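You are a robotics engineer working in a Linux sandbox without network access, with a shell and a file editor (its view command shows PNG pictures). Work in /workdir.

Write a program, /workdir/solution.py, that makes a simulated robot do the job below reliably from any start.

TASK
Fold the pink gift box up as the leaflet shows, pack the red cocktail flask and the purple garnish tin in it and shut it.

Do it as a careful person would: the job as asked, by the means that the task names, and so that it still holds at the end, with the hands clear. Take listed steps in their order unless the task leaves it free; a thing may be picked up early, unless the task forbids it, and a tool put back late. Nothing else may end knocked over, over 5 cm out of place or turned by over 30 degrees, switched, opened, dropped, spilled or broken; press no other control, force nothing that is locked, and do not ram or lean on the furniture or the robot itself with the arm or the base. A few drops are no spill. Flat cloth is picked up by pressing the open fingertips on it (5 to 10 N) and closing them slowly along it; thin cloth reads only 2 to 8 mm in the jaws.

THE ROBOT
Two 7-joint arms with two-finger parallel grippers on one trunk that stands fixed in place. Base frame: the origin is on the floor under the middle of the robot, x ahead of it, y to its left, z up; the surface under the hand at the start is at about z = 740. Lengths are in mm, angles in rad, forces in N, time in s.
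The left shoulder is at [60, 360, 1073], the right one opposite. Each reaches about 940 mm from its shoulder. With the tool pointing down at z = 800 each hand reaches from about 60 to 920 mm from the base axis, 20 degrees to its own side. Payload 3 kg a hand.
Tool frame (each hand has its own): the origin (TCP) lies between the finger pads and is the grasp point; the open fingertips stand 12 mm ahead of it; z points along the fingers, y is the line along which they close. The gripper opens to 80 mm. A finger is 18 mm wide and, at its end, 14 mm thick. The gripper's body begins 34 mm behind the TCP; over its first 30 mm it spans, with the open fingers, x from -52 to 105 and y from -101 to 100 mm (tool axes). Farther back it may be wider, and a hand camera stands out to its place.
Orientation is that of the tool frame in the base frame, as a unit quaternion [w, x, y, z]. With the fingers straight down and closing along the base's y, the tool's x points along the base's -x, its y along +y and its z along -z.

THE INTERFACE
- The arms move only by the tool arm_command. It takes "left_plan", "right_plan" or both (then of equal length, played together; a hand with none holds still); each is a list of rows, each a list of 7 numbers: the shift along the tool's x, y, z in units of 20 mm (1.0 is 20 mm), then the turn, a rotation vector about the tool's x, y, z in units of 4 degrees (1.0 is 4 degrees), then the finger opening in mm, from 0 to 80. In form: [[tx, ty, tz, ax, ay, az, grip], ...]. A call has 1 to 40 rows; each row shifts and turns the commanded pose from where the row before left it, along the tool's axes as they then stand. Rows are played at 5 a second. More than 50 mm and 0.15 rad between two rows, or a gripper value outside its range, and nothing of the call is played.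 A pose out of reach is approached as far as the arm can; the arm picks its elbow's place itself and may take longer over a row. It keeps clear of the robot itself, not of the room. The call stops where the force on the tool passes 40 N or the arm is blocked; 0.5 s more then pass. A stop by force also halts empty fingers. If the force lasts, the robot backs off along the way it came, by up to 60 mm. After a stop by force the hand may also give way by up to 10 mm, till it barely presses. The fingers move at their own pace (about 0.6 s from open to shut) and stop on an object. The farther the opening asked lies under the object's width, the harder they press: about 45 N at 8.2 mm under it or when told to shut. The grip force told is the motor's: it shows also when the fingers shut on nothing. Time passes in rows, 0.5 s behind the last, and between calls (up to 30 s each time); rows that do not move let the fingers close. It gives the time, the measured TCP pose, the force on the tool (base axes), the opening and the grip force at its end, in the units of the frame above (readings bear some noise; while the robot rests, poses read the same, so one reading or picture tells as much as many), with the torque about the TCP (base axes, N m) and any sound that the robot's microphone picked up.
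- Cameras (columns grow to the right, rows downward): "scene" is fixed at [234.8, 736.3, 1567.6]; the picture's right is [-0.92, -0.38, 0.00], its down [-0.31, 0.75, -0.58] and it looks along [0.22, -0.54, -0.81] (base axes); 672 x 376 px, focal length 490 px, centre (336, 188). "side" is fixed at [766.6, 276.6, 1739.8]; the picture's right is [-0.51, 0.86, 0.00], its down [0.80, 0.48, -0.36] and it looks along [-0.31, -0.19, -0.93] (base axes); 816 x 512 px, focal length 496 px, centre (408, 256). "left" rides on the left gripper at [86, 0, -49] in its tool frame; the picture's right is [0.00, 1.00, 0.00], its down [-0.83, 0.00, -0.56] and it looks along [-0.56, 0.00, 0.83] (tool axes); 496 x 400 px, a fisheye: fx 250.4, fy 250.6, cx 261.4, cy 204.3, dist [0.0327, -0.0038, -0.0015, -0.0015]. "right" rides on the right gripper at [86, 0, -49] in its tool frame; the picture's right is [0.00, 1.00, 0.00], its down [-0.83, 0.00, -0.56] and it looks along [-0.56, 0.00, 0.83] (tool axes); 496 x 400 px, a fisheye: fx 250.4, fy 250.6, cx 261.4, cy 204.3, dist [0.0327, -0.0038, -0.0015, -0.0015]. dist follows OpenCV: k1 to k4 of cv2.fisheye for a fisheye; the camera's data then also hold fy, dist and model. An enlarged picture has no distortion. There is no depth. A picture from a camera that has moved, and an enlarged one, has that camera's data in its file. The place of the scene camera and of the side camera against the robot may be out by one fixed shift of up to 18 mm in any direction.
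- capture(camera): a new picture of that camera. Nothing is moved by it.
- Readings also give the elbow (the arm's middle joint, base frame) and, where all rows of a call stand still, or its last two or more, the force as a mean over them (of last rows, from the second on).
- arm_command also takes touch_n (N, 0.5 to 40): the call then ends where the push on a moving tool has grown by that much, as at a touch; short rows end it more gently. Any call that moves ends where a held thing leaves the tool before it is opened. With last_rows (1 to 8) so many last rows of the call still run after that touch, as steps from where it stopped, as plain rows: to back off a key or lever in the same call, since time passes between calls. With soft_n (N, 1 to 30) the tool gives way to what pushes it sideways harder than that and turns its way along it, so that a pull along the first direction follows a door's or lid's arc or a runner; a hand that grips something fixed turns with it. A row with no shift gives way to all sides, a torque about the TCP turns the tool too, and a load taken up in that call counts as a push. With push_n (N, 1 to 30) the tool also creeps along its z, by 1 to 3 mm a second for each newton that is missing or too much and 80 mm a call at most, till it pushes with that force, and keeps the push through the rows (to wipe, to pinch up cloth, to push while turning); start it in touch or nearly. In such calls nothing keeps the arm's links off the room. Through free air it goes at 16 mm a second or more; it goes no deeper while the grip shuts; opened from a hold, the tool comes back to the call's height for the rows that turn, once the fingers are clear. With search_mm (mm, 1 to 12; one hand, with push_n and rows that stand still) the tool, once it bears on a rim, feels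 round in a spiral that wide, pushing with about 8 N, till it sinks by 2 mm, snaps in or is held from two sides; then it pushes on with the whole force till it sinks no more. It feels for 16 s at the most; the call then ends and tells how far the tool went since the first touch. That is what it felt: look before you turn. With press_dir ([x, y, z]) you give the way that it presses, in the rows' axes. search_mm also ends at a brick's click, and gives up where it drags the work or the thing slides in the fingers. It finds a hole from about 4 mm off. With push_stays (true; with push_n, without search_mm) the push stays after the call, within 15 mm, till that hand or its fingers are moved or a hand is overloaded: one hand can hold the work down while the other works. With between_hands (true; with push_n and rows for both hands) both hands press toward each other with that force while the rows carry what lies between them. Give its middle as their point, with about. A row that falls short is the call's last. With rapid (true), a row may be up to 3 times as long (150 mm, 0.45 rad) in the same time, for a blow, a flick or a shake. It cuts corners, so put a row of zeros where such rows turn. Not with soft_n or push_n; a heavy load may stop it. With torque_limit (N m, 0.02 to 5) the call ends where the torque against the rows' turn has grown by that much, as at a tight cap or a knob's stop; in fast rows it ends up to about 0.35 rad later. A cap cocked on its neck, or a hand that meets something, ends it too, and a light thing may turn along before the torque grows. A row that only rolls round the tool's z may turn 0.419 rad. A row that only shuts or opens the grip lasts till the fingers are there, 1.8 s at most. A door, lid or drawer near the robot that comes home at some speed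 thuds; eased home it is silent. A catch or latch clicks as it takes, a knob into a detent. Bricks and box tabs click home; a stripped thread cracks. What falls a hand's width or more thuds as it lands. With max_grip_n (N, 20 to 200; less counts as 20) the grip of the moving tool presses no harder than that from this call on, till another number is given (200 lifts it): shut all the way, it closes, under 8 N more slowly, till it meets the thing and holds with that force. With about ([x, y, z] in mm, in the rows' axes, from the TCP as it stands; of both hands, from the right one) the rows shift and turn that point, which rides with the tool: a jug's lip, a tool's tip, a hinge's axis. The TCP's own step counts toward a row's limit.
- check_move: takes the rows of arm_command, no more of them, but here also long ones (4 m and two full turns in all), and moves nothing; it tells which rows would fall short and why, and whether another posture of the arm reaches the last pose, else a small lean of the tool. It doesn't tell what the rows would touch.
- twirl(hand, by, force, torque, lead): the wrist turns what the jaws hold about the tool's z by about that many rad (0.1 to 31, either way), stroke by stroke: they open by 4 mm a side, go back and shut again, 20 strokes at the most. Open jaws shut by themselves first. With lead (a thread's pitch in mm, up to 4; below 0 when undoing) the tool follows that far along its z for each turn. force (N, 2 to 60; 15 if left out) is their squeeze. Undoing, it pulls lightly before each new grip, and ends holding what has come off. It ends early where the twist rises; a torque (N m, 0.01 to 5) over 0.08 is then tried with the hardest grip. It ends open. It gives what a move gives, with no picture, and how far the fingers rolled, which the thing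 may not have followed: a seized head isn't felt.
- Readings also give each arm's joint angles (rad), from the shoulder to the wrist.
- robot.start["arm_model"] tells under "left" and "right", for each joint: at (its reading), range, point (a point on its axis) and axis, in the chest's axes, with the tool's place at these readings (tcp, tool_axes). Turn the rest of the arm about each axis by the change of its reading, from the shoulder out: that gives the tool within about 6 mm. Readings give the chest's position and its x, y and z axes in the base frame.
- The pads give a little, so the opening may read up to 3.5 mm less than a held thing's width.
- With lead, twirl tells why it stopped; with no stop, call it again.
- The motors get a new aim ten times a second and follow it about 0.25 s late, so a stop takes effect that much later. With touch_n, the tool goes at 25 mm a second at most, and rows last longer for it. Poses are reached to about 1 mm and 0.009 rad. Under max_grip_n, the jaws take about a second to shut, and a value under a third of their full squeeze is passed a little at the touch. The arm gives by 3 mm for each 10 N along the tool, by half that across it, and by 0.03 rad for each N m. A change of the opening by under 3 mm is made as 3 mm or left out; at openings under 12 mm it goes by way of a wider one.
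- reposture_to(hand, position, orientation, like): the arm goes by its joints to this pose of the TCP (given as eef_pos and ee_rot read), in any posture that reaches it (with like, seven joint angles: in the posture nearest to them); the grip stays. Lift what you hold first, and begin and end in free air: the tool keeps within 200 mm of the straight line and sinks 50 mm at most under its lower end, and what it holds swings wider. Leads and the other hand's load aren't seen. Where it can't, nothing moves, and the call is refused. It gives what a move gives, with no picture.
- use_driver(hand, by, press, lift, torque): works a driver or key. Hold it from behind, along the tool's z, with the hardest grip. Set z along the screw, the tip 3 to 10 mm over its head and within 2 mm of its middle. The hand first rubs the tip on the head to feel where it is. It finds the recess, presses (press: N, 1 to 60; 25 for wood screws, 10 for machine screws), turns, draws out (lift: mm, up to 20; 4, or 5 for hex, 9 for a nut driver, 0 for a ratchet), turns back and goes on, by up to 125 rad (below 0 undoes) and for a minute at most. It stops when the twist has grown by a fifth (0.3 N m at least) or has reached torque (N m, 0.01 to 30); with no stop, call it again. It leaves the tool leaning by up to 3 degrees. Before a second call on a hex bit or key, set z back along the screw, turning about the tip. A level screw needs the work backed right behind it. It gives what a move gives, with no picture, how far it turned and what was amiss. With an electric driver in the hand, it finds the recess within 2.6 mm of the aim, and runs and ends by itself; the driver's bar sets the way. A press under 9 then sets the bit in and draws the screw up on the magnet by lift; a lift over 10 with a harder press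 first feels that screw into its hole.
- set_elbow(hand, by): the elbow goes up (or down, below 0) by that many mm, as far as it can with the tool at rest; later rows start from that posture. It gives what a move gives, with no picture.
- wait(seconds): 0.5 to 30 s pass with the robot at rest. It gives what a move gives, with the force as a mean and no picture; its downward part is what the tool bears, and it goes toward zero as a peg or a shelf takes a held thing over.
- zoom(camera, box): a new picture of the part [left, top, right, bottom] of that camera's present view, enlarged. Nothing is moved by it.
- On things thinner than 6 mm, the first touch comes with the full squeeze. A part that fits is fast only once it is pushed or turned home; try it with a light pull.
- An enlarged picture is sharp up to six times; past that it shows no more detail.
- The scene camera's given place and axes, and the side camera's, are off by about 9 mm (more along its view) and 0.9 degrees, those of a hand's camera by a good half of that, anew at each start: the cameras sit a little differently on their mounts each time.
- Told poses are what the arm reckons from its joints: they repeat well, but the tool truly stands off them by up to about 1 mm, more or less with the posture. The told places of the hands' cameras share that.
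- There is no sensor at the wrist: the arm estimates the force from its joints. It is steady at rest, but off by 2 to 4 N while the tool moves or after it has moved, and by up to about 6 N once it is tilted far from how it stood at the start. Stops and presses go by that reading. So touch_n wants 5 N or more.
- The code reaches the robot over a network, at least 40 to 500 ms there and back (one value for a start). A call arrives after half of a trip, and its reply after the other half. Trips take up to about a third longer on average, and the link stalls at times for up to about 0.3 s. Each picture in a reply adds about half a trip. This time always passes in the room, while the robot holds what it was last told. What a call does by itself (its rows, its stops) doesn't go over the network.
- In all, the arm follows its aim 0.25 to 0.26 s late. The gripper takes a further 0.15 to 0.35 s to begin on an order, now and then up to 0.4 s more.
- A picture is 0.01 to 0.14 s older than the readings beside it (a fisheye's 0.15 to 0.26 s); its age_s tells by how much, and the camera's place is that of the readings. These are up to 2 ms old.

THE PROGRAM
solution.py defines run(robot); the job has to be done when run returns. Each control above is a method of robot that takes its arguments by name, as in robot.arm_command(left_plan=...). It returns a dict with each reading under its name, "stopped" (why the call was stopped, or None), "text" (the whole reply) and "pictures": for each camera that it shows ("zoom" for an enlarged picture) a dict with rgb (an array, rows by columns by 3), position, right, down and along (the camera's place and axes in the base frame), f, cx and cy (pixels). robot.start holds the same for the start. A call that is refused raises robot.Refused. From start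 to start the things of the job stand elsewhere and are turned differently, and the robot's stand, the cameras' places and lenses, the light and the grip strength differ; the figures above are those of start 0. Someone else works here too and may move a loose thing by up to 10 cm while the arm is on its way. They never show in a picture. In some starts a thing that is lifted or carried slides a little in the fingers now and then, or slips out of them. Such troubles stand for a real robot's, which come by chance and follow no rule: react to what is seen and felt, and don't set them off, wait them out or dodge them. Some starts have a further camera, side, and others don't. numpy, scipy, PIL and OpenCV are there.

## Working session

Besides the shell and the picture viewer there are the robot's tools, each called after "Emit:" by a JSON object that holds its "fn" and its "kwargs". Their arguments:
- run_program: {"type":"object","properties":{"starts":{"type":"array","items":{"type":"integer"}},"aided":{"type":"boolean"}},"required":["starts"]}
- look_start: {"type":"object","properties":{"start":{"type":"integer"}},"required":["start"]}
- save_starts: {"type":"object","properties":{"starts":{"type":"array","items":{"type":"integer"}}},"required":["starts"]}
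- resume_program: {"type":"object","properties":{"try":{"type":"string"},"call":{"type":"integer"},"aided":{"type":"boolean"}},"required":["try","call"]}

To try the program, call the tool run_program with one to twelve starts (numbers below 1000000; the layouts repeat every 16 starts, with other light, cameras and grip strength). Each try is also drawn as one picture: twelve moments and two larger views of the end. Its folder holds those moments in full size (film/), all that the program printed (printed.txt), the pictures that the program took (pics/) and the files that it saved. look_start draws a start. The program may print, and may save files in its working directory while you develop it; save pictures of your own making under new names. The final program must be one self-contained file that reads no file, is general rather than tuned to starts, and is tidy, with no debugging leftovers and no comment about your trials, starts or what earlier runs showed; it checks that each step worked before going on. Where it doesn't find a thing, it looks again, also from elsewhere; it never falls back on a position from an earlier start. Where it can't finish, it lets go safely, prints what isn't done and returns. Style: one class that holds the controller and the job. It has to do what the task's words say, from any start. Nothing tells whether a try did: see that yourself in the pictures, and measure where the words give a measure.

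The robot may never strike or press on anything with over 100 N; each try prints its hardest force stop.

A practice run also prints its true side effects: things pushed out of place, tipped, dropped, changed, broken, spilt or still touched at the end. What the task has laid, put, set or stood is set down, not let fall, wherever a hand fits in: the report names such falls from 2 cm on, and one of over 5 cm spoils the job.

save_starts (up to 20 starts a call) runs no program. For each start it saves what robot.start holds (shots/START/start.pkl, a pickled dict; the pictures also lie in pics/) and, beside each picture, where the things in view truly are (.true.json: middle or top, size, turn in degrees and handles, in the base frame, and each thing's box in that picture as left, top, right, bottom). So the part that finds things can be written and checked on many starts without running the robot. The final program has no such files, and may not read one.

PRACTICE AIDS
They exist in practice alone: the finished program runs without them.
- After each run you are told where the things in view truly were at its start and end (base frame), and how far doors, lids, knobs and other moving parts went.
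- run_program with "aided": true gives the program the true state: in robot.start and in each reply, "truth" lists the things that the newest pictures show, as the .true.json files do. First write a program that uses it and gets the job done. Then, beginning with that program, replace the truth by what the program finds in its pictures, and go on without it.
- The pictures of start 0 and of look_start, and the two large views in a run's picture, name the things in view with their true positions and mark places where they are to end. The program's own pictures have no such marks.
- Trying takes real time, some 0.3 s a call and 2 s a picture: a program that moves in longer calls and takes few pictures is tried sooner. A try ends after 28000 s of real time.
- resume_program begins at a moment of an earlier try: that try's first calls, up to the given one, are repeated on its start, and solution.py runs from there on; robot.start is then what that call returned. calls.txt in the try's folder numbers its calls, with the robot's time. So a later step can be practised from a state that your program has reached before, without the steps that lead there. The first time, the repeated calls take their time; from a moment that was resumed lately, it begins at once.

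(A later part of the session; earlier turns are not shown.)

View /workdir/dev/m_scene.png

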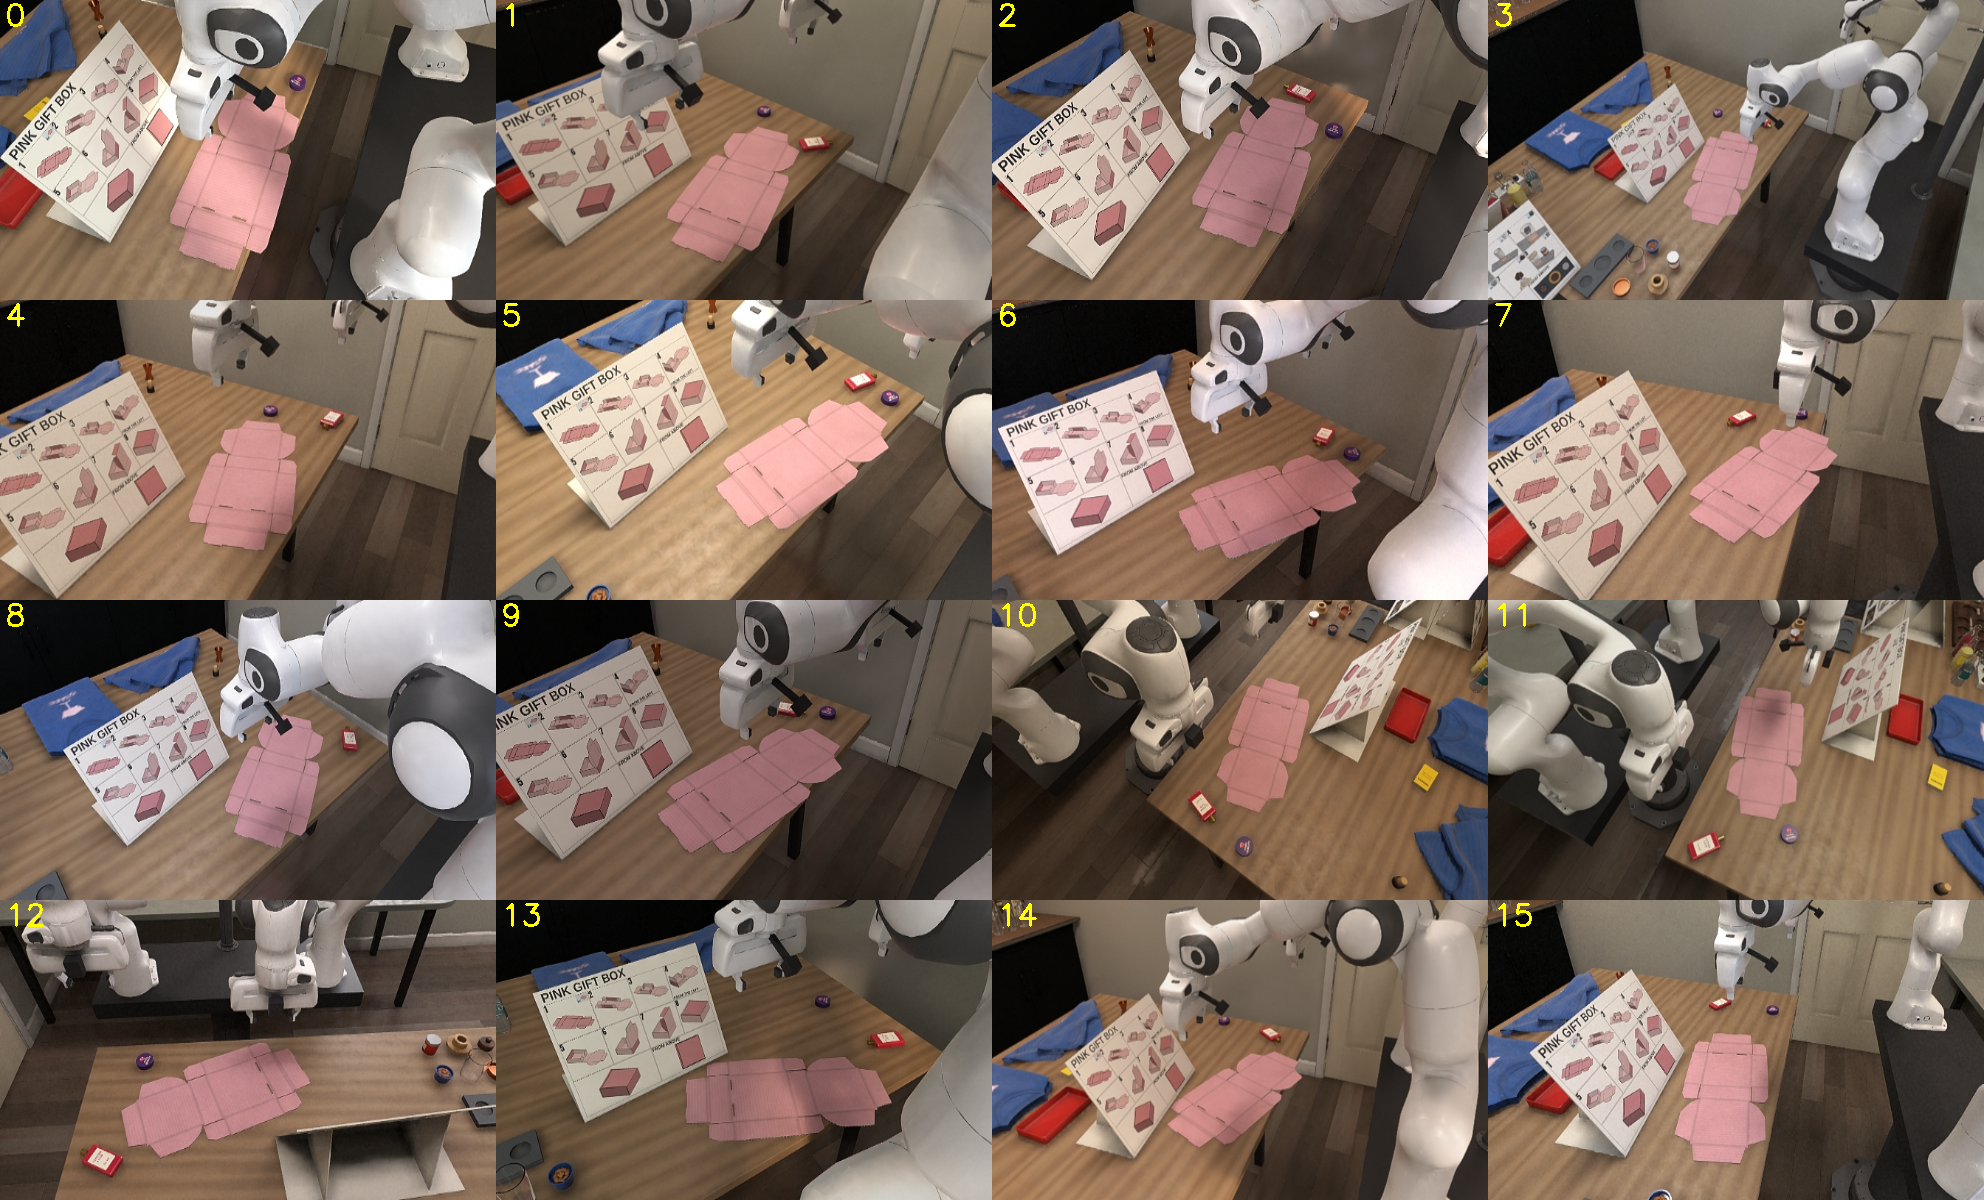

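View /workdir/dev/m_left.png

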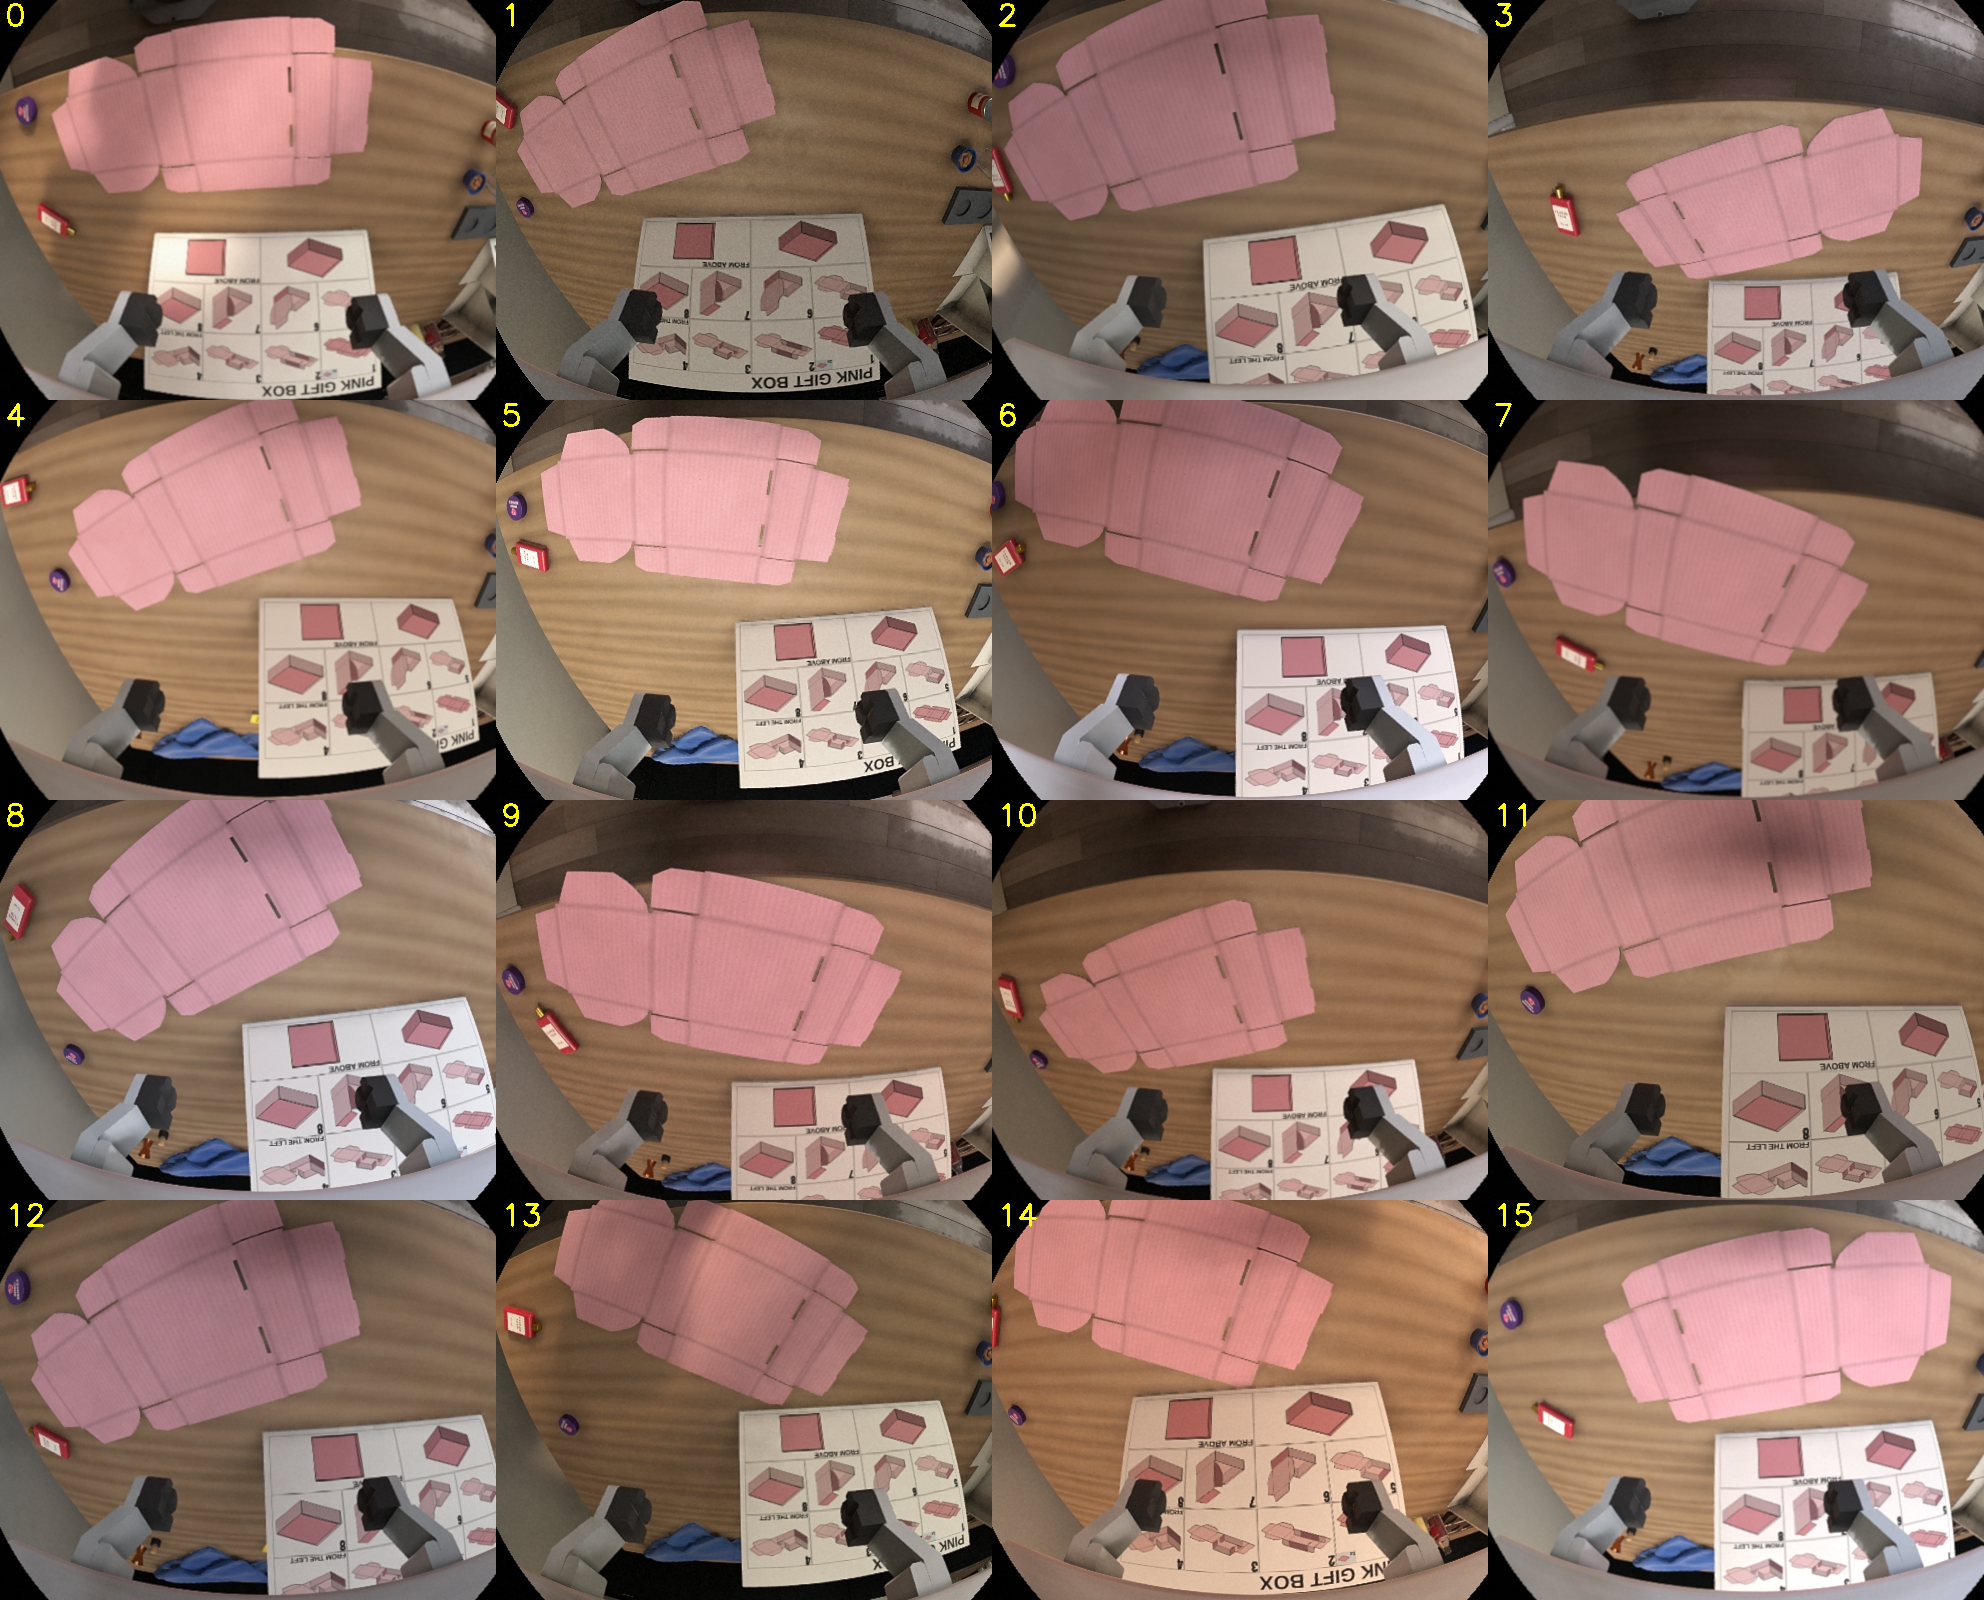

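View /workdir/dev/m_side.png

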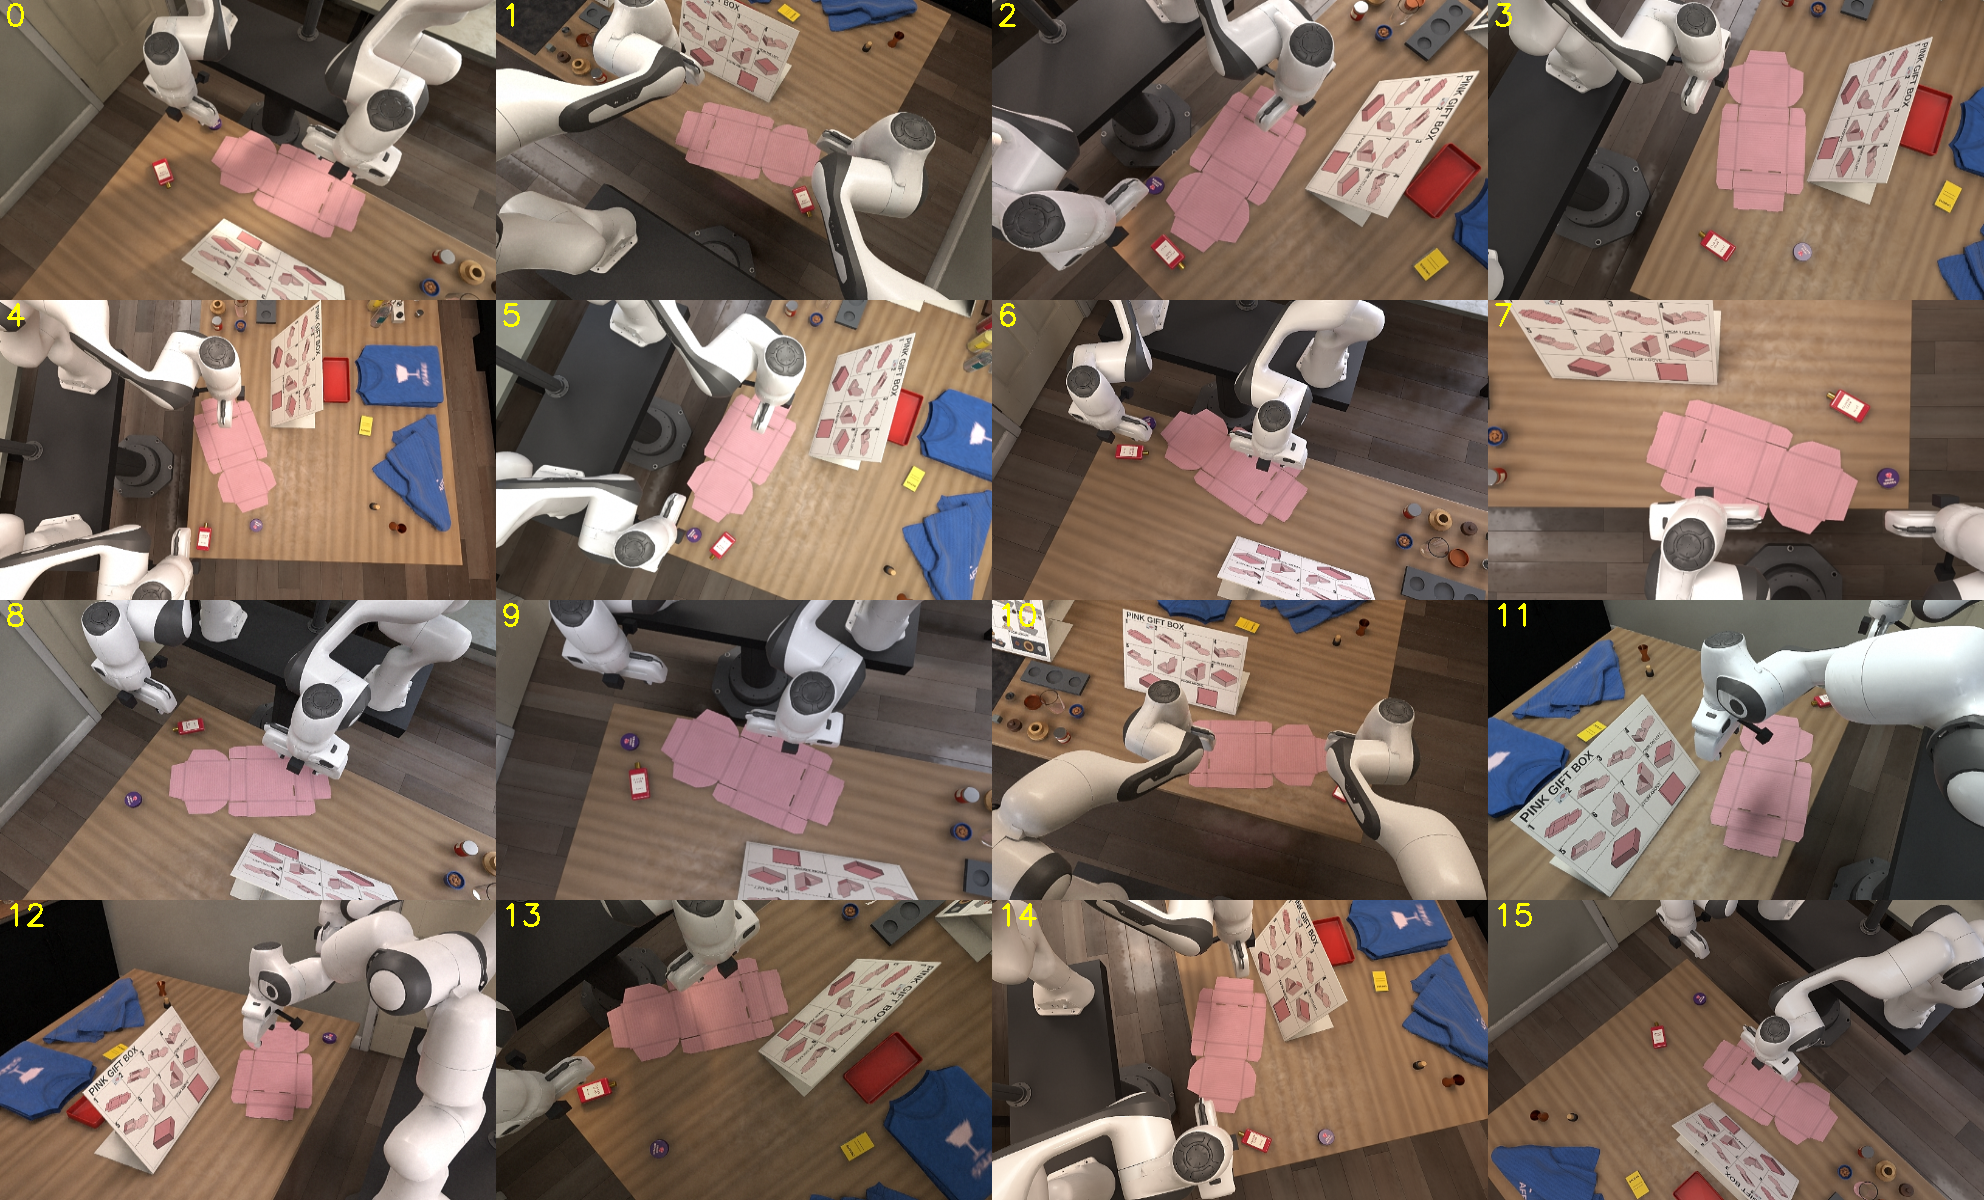

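```bash
cd /workdir; cat > solution.py <<'E'
import numpy as np, cv2
def run(robot):
    p=robot.start['pictures']
    r=robot.zoom(camera='scene',box=[20,60,330,370])
    print(r['text'])
    r=robot.zoom(camera='scene',box=[40,120,180,260])
    r=robot.zoom(camera='scene',box=[140,70,280,210])
    r=robot.zoom(camera='scene',box=[160,160,300,300])
    r=robot.zoom(camera='scene',box=[60,200,220,360])
    r=robot.zoom(camera='left',box=[0,0,496,400])
    print({k:v for k,v in r['pictures']['zoom'].items() if k!='rgb'}, r['pictures']['zoom']['rgb'].shape)
    r=robot.zoom(camera='left',box=[200,0,400,200])
    print({k:v for k,v in r['pictures']['zoom'].items() if k!='rgb'}, r['pictures']['zoom']['rgb'].shape)
    r=robot.zoom(camera='left',box=[20,0,220,200])
    r=robot.zoom(camera='left',box=[240,200,480,400])
    r=robot.arm_command(left_plan=[[0,0,0,0,0,0,0]]*4)
    print(r['text'], r.keys(), r['pictures'].keys())
    r=robot.zoom(camera='left',box=[150,200,370,400])
    print([a for a in dir(robot) if not a.startswith('_')])
E
```

```text
(no output)
```

Emit:
{"fn": "run_program", "kwargs": {"starts": [6], "aided": true}}

```text
start 6: the program ran to its end; ended at 7 s after 11 calls; force stops 0; side effects: none; picture: runs/002_start6/film.png
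truly, at the start (base frame, mm): pink gift box middle [531.0, 234.0, 741.0], turned 163.0 degrees; red cocktail flask middle [584.0, -161.0, 749.0], turned 16.0 degrees; pink gift box inside top [531.0, 232.0, 743.0], turned 163.0 degrees; purple garnish tin middle [465.0, -153.0, 748.0], turned -42.0 degrees; pink gift box front wall middle [563.0, 337.0, 741.0], turned to -0.0 degrees (shut 90.0, open 0.0); pink gift box wall top middle [572.0, 366.0, 741.0], turned to -0.0 degrees (shut 90.0, open 0.0); pink gift box inner wall middle [581.0, 394.0, 741.0], turned to -0.0 degrees (shut 90.0, open 0.0); pink gift box left front ear middle [661.0, 306.0, 741.0], turned to -0.0 degrees (shut 90.0, open 0.0); pink gift box left side middle [630.0, 203.0, 741.0], turned to -0.0 degrees (shut 90.0, open 0.0); pink gift box right front ear middle [464.0, 367.0, 741.0], turned to -0.0 degrees (shut 90.0, open 0.0); pink gift box right side middle [432.0, 264.0, 741.0], turned to -0.0 degrees (shut 90.0, open 0.0); pink gift box back wall middle [499.0, 130.0, 741.0], turned to -0.0 degrees (shut 90.0, open 0.0); pink gift box left lid wing middle [556.0, 1.0, 741.0], turned to 0.0 degrees (shut 90.0, open 0.0); pink gift box left back ear middle [598.0, 101.0, 741.0], turned to 0.0 degrees (shut 90.0, open 0.0); pink gift box right back ear middle [401.0, 161.0, 741.0], turned to 0.0 degrees (shut 90.0, open 0.0); pink gift box lid flap middle [440.0, -62.0, 741.0], turned to 0.0 degrees (shut 90.0, open 0.0)
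truly, at the end (base frame, mm): pink gift box middle [531.0, 234.0, 741.0], turned 163.0 degrees; red cocktail flask middle [584.0, -161.0, 749.0], turned 16.0 degrees; pink gift box inside top [531.0, 232.0, 743.0], turned 163.0 degrees; purple garnish tin middle [465.0, -153.0, 748.0], turned -42.0 degrees; pink gift box front wall middle [563.0, 337.0, 741.0], turned to -0.0 degrees (shut 90.0, open 0.0); pink gift box wall top middle [572.0, 366.0, 741.0], turned to -0.0 degrees (shut 90.0, open 0.0); pink gift box inner wall middle [581.0, 394.0, 741.0], turned to -0.0 degrees (shut 90.0, open 0.0); pink gift box left front ear middle [661.0, 306.0, 741.0], turned to -0.0 degrees (shut 90.0, open 0.0); pink gift box left side middle [630.0, 203.0, 741.0], turned to -0.0 degrees (shut 90.0, open 0.0); pink gift box right front ear middle [464.0, 367.0, 741.0], turned to -0.0 degrees (shut 90.0, open 0.0); pink gift box right side middle [432.0, 264.0, 741.0], turned to -0.0 degrees (shut 90.0, open 0.0); pink gift box back wall middle [499.0, 130.0, 741.0], turned to -0.0 degrees (shut 90.0, open 0.0); pink gift box left lid wing middle [556.0, 1.0, 741.0], turned to 0.0 degrees (shut 90.0, open 0.0); pink gift box left back ear middle [598.0, 101.0, 741.0], turned to 0.0 degrees (shut 90.0, open 0.0); pink gift box right back ear middle [401.0, 161.0, 741.0], turned to 0.0 degrees (shut 90.0, open 0.0); pink gift box lid flap middle [440.0, -62.0, 741.0], turned to 0.0 degrees (shut 90.0, open 0.0)
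truly, parts that move: pink gift box front wall turns from 90 (shut) to 0 (open) degrees: -0 at the start, -0 to -0 on the way, -0 at the end; pink gift box wall top turns from 90 (shut) to 0 (open) degrees: -0 at the start, -0 to -0 on the way, -0 at the end; pink gift box inner wall turns from 90 (shut) to 0 (open) degrees: -0 at the start, -0 to -0 on the way, -0 at the end; pink gift box left front ear turns from 90 (shut) to 0 (open) degrees: -0 at the start, -0 to -0 on the way, -0 at the end; pink gift box left side turns from 90 (shut) to 0 (open) degrees: -0 at the start, -0 to -0 on the way, -0 at the end; pink gift box right front ear turns from 90 (shut) to 0 (open) degrees: -0 at the start, -0 to -0 on the way, -0 at the end; pink gift box right side turns from 90 (shut) to 0 (open) degrees: -0 at the start, -0 to -0 on the way, -0 at the end; pink gift box back wall turns from 90 (shut) to 0 (open) degrees: -0 at the start, -0 to -0 on the way, -0 at the end
1.21 times; it has an f, cx and cy of its own
{'position': array([ 470.2,  290.3, 1061.3]), 'right': array([-3.e-04,  1.e+00,  1.e-03]), 'down': array([ 8.268e-01, -3.000e-04,  5.626e-01]), 'along': array([ 0.5626,  0.0011, -0.8268]), 'f': 115.6, 'cx': 247.8, 'cy': 247.8, 'age_s': 0.18} (496, 496, 3)
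{'position': array([ 470.2,  290.3, 1061.3]), 'right': array([-3.e-04,  1.e+00,  1.e-03]), 'down': array([ 8.268e-01, -3.000e-04,  5.626e-01]), 'along': array([ 0.5626,  0.001 , -0.8268]), 'f': 424.5, 'cx': 144.3, 'cy': 503.1, 'age_s': 0.189} (496, 496, 3)
clock: 6.6
left_eef_pos: [555.3, 290.7, 1013.1]
left_ee_rot: [0.0, 0.0, 1.0, 0.0]
left_ft_force: [0.1, 0.0, 0.0]
left_mean force: [0.04, 0.01, 0.01]
left_moment: [-0.01, 0.0, -0.01]
left_gripper_width: 0.0
left_finger_force: 18.6
left_joint angles: [0.093, -0.072, 0.045, 2.313, 0.003, 0.901, 0.136]
left_elbow: [119.1, 351.0, 1394.0]
right_eef_pos: [617.6, -108.4, 1045.2]
right_ee_rot: [0.0, 0.0, 1.0, 0.0]
right_ft_force: [-0.1, 0.0, 0.1]
right_mean force: [0.03, -0.01, 0.02]
right_moment: [0.0, 0.0, -0.01]
right_gripper_width: 80.1
right_finger_force: 0.1
right_joint angles: [0.353, 0.213, 0.077, 1.861, -0.019, 1.068, 0.436]
right_elbow: [196.2, -303.0, 1365.1]
left joints allow a turn about the tool's z of: [3.665, -1.92]
chest position: [-0.1, 0.0, 1073.0]
chest axes: [[1.0, 0.0, 0.0], [0.0, 1.0, 0.0], [0.0, 0.0, 1.0]] dict_keys(['stopped', 'text', 'clock', 'left_eef_pos', 'left_ee_rot', 'left_ft_force', 'left_mean force', 'left_moment', 'left_gripper_width', 'left_finger_force', 'left_joint angles', 'left_elbow', 'right_eef_pos', 'right_ee_rot', 'right_ft_force', 'right_mean force', 'right_moment', 'right_gripper_width', 'right_finger_force', 'right_joint angles', 'right_elbow', "left joints allow a turn about the tool's z of", 'chest position', 'chest axes', 'truth', 'pictures']) dict_keys([])
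['Refused', 'start']
```

```bash
cd /workdir; ls -R runs | head -70; cat runs/002_start6/printed.txt | head -40; cat runs/002_start6/calls.txt
```

```text
runs:
002_start6

runs/002_start6:
calls.txt
film
film.png
pics
printed.txt
solution.py

runs/002_start6/film:
00_0s.png
01_0s.png
02_0s.png
03_7s.png
04_7s.png
05_7s.png
06_7s.png
07_7s.png
08_7s.png
09_7s.png
10_7s.png
11_7s.png

runs/002_start6/pics:
000_left.json
000_left.png
000_right.json
000_right.png
000_scene.json
000_scene.png
000_side.json
000_side.png
001_zoom.json
001_zoom.png
002_zoom.json
002_zoom.png
003_zoom.json
003_zoom.png
004_zoom.json
004_zoom.png
005_zoom.json
005_zoom.png
006_zoom.json
006_zoom.png
007_zoom.json
007_zoom.png
008_zoom.json
008_zoom.png
009_zoom.json
009_zoom.png
012_zoom.json
012_zoom.png
1.21 times; it has an f, cx and cy of its own
{'position': array([ 470.2,  290.3, 1061.3]), 'right': array([-3.e-04,  1.e+00,  1.e-03]), 'down': array([ 8.268e-01, -3.000e-04,  5.626e-01]), 'along': array([ 0.5626,  0.0011, -0.8268]), 'f': 115.6, 'cx': 247.8, 'cy': 247.8, 'age_s': 0.18} (496, 496, 3)
{'position': array([ 470.2,  290.3, 1061.3]), 'right': array([-3.e-04,  1.e+00,  1.e-03]), 'down': array([ 8.268e-01, -3.000e-04,  5.626e-01]), 'along': array([ 0.5626,  0.001 , -0.8268]), 'f': 424.5, 'cx': 144.3, 'cy': 503.1, 'age_s': 0.189} (496, 496, 3)
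clock: 6.6
left_eef_pos: [555.3, 290.7, 1013.1]
left_ee_rot: [0.0, 0.0, 1.0, 0.0]
left_ft_force: [0.1, 0.0, 0.0]
left_mean force: [0.04, 0.01, 0.01]
left_moment: [-0.01, 0.0, -0.01]
left_gripper_width: 0.0
left_finger_force: 18.6
left_joint angles: [0.093, -0.072, 0.045, 2.313, 0.003, 0.901, 0.136]
left_elbow: [119.1, 351.0, 1394.0]
right_eef_pos: [617.6, -108.4, 1045.2]
right_ee_rot: [0.0, 0.0, 1.0, 0.0]
right_ft_force: [-0.1, 0.0, 0.1]
right_mean force: [0.03, -0.01, 0.02]
right_moment: [0.0, 0.0, -0.01]
right_gripper_width: 80.1
right_finger_force: 0.1
right_joint angles: [0.353, 0.213, 0.077, 1.861, -0.019, 1.068, 0.436]
right_elbow: [196.2, -303.0, 1365.1]
left joints allow a turn about the tool's z of: [3.665, -1.92]
chest position: [-0.1, 0.0, 1073.0]
chest axes: [[1.0, 0.0, 0.0], [0.0, 1.0, 0.0], [0.0, 0.0, 1.0]] dict_keys(['stopped', 'text', 'clock', 'left_eef_pos', 'left_ee_rot', 'left_ft_force', 'left_mean force', 'left_moment', 'left_gripper_width', 'left_finger_force', 'left_joint angles', 'left_elbow', 'right_eef_pos', 'right_ee_rot', 'right_ft_force', 'right_mean force', 'right_moment', 'right_gripper_width', 'right_finger_force', 'right_joint angles', 'right_elbow', "left joints allow a turn about the tool's z of", 'chest position', 'chest axes', 'truth', 'pictures']) dict_keys([])
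['Refused', 'start']
1 0.2 s zoom
2 0.6 s zoom
3 1.1 s zoom
4 1.6 s zoom
5 2.0 s zoom
6 2.5 s zoom
7 2.9 s zoom
8 3.4 s zoom
9 3.8 s zoom
10 6.6 s arm_command
11 7.0 s zoom
```

View /workdir/runs/002_start6/film.png

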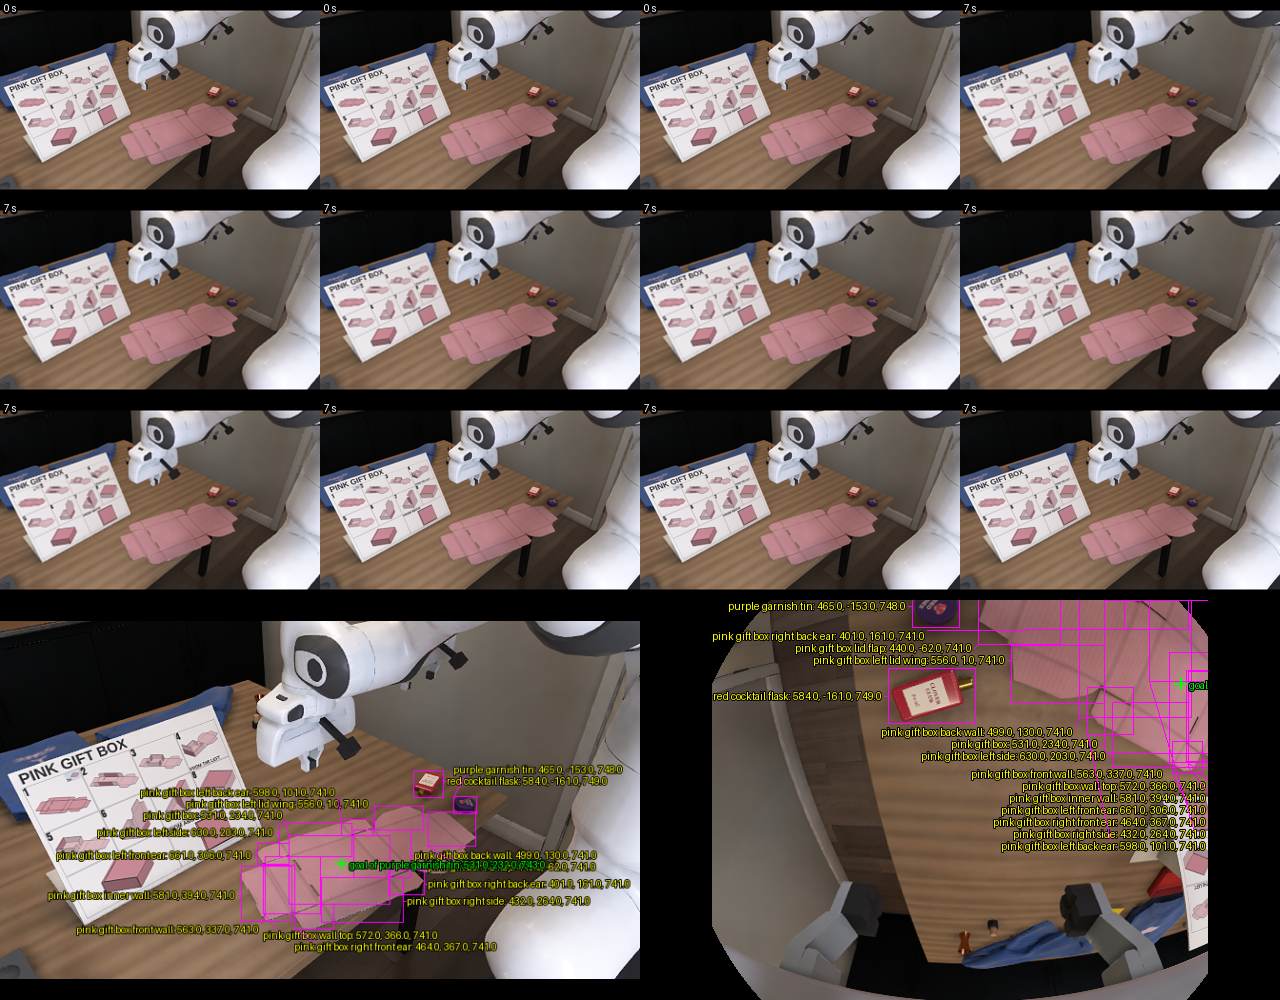

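```bash
cd /workdir/runs/002_start6/pics; python3 -c "
import cv2,numpy as np
a=[cv2.resize(cv2.imread(f'00{i}_zoom.png'),(672,672)) for i in (1,2,3,4,5,7)]
cv2.imwrite('/workdir/dev/a.png',np.vstack([np.hstack(a[:3]),np.hstack(a[3:])]))
"
```

```text
(no output)
```

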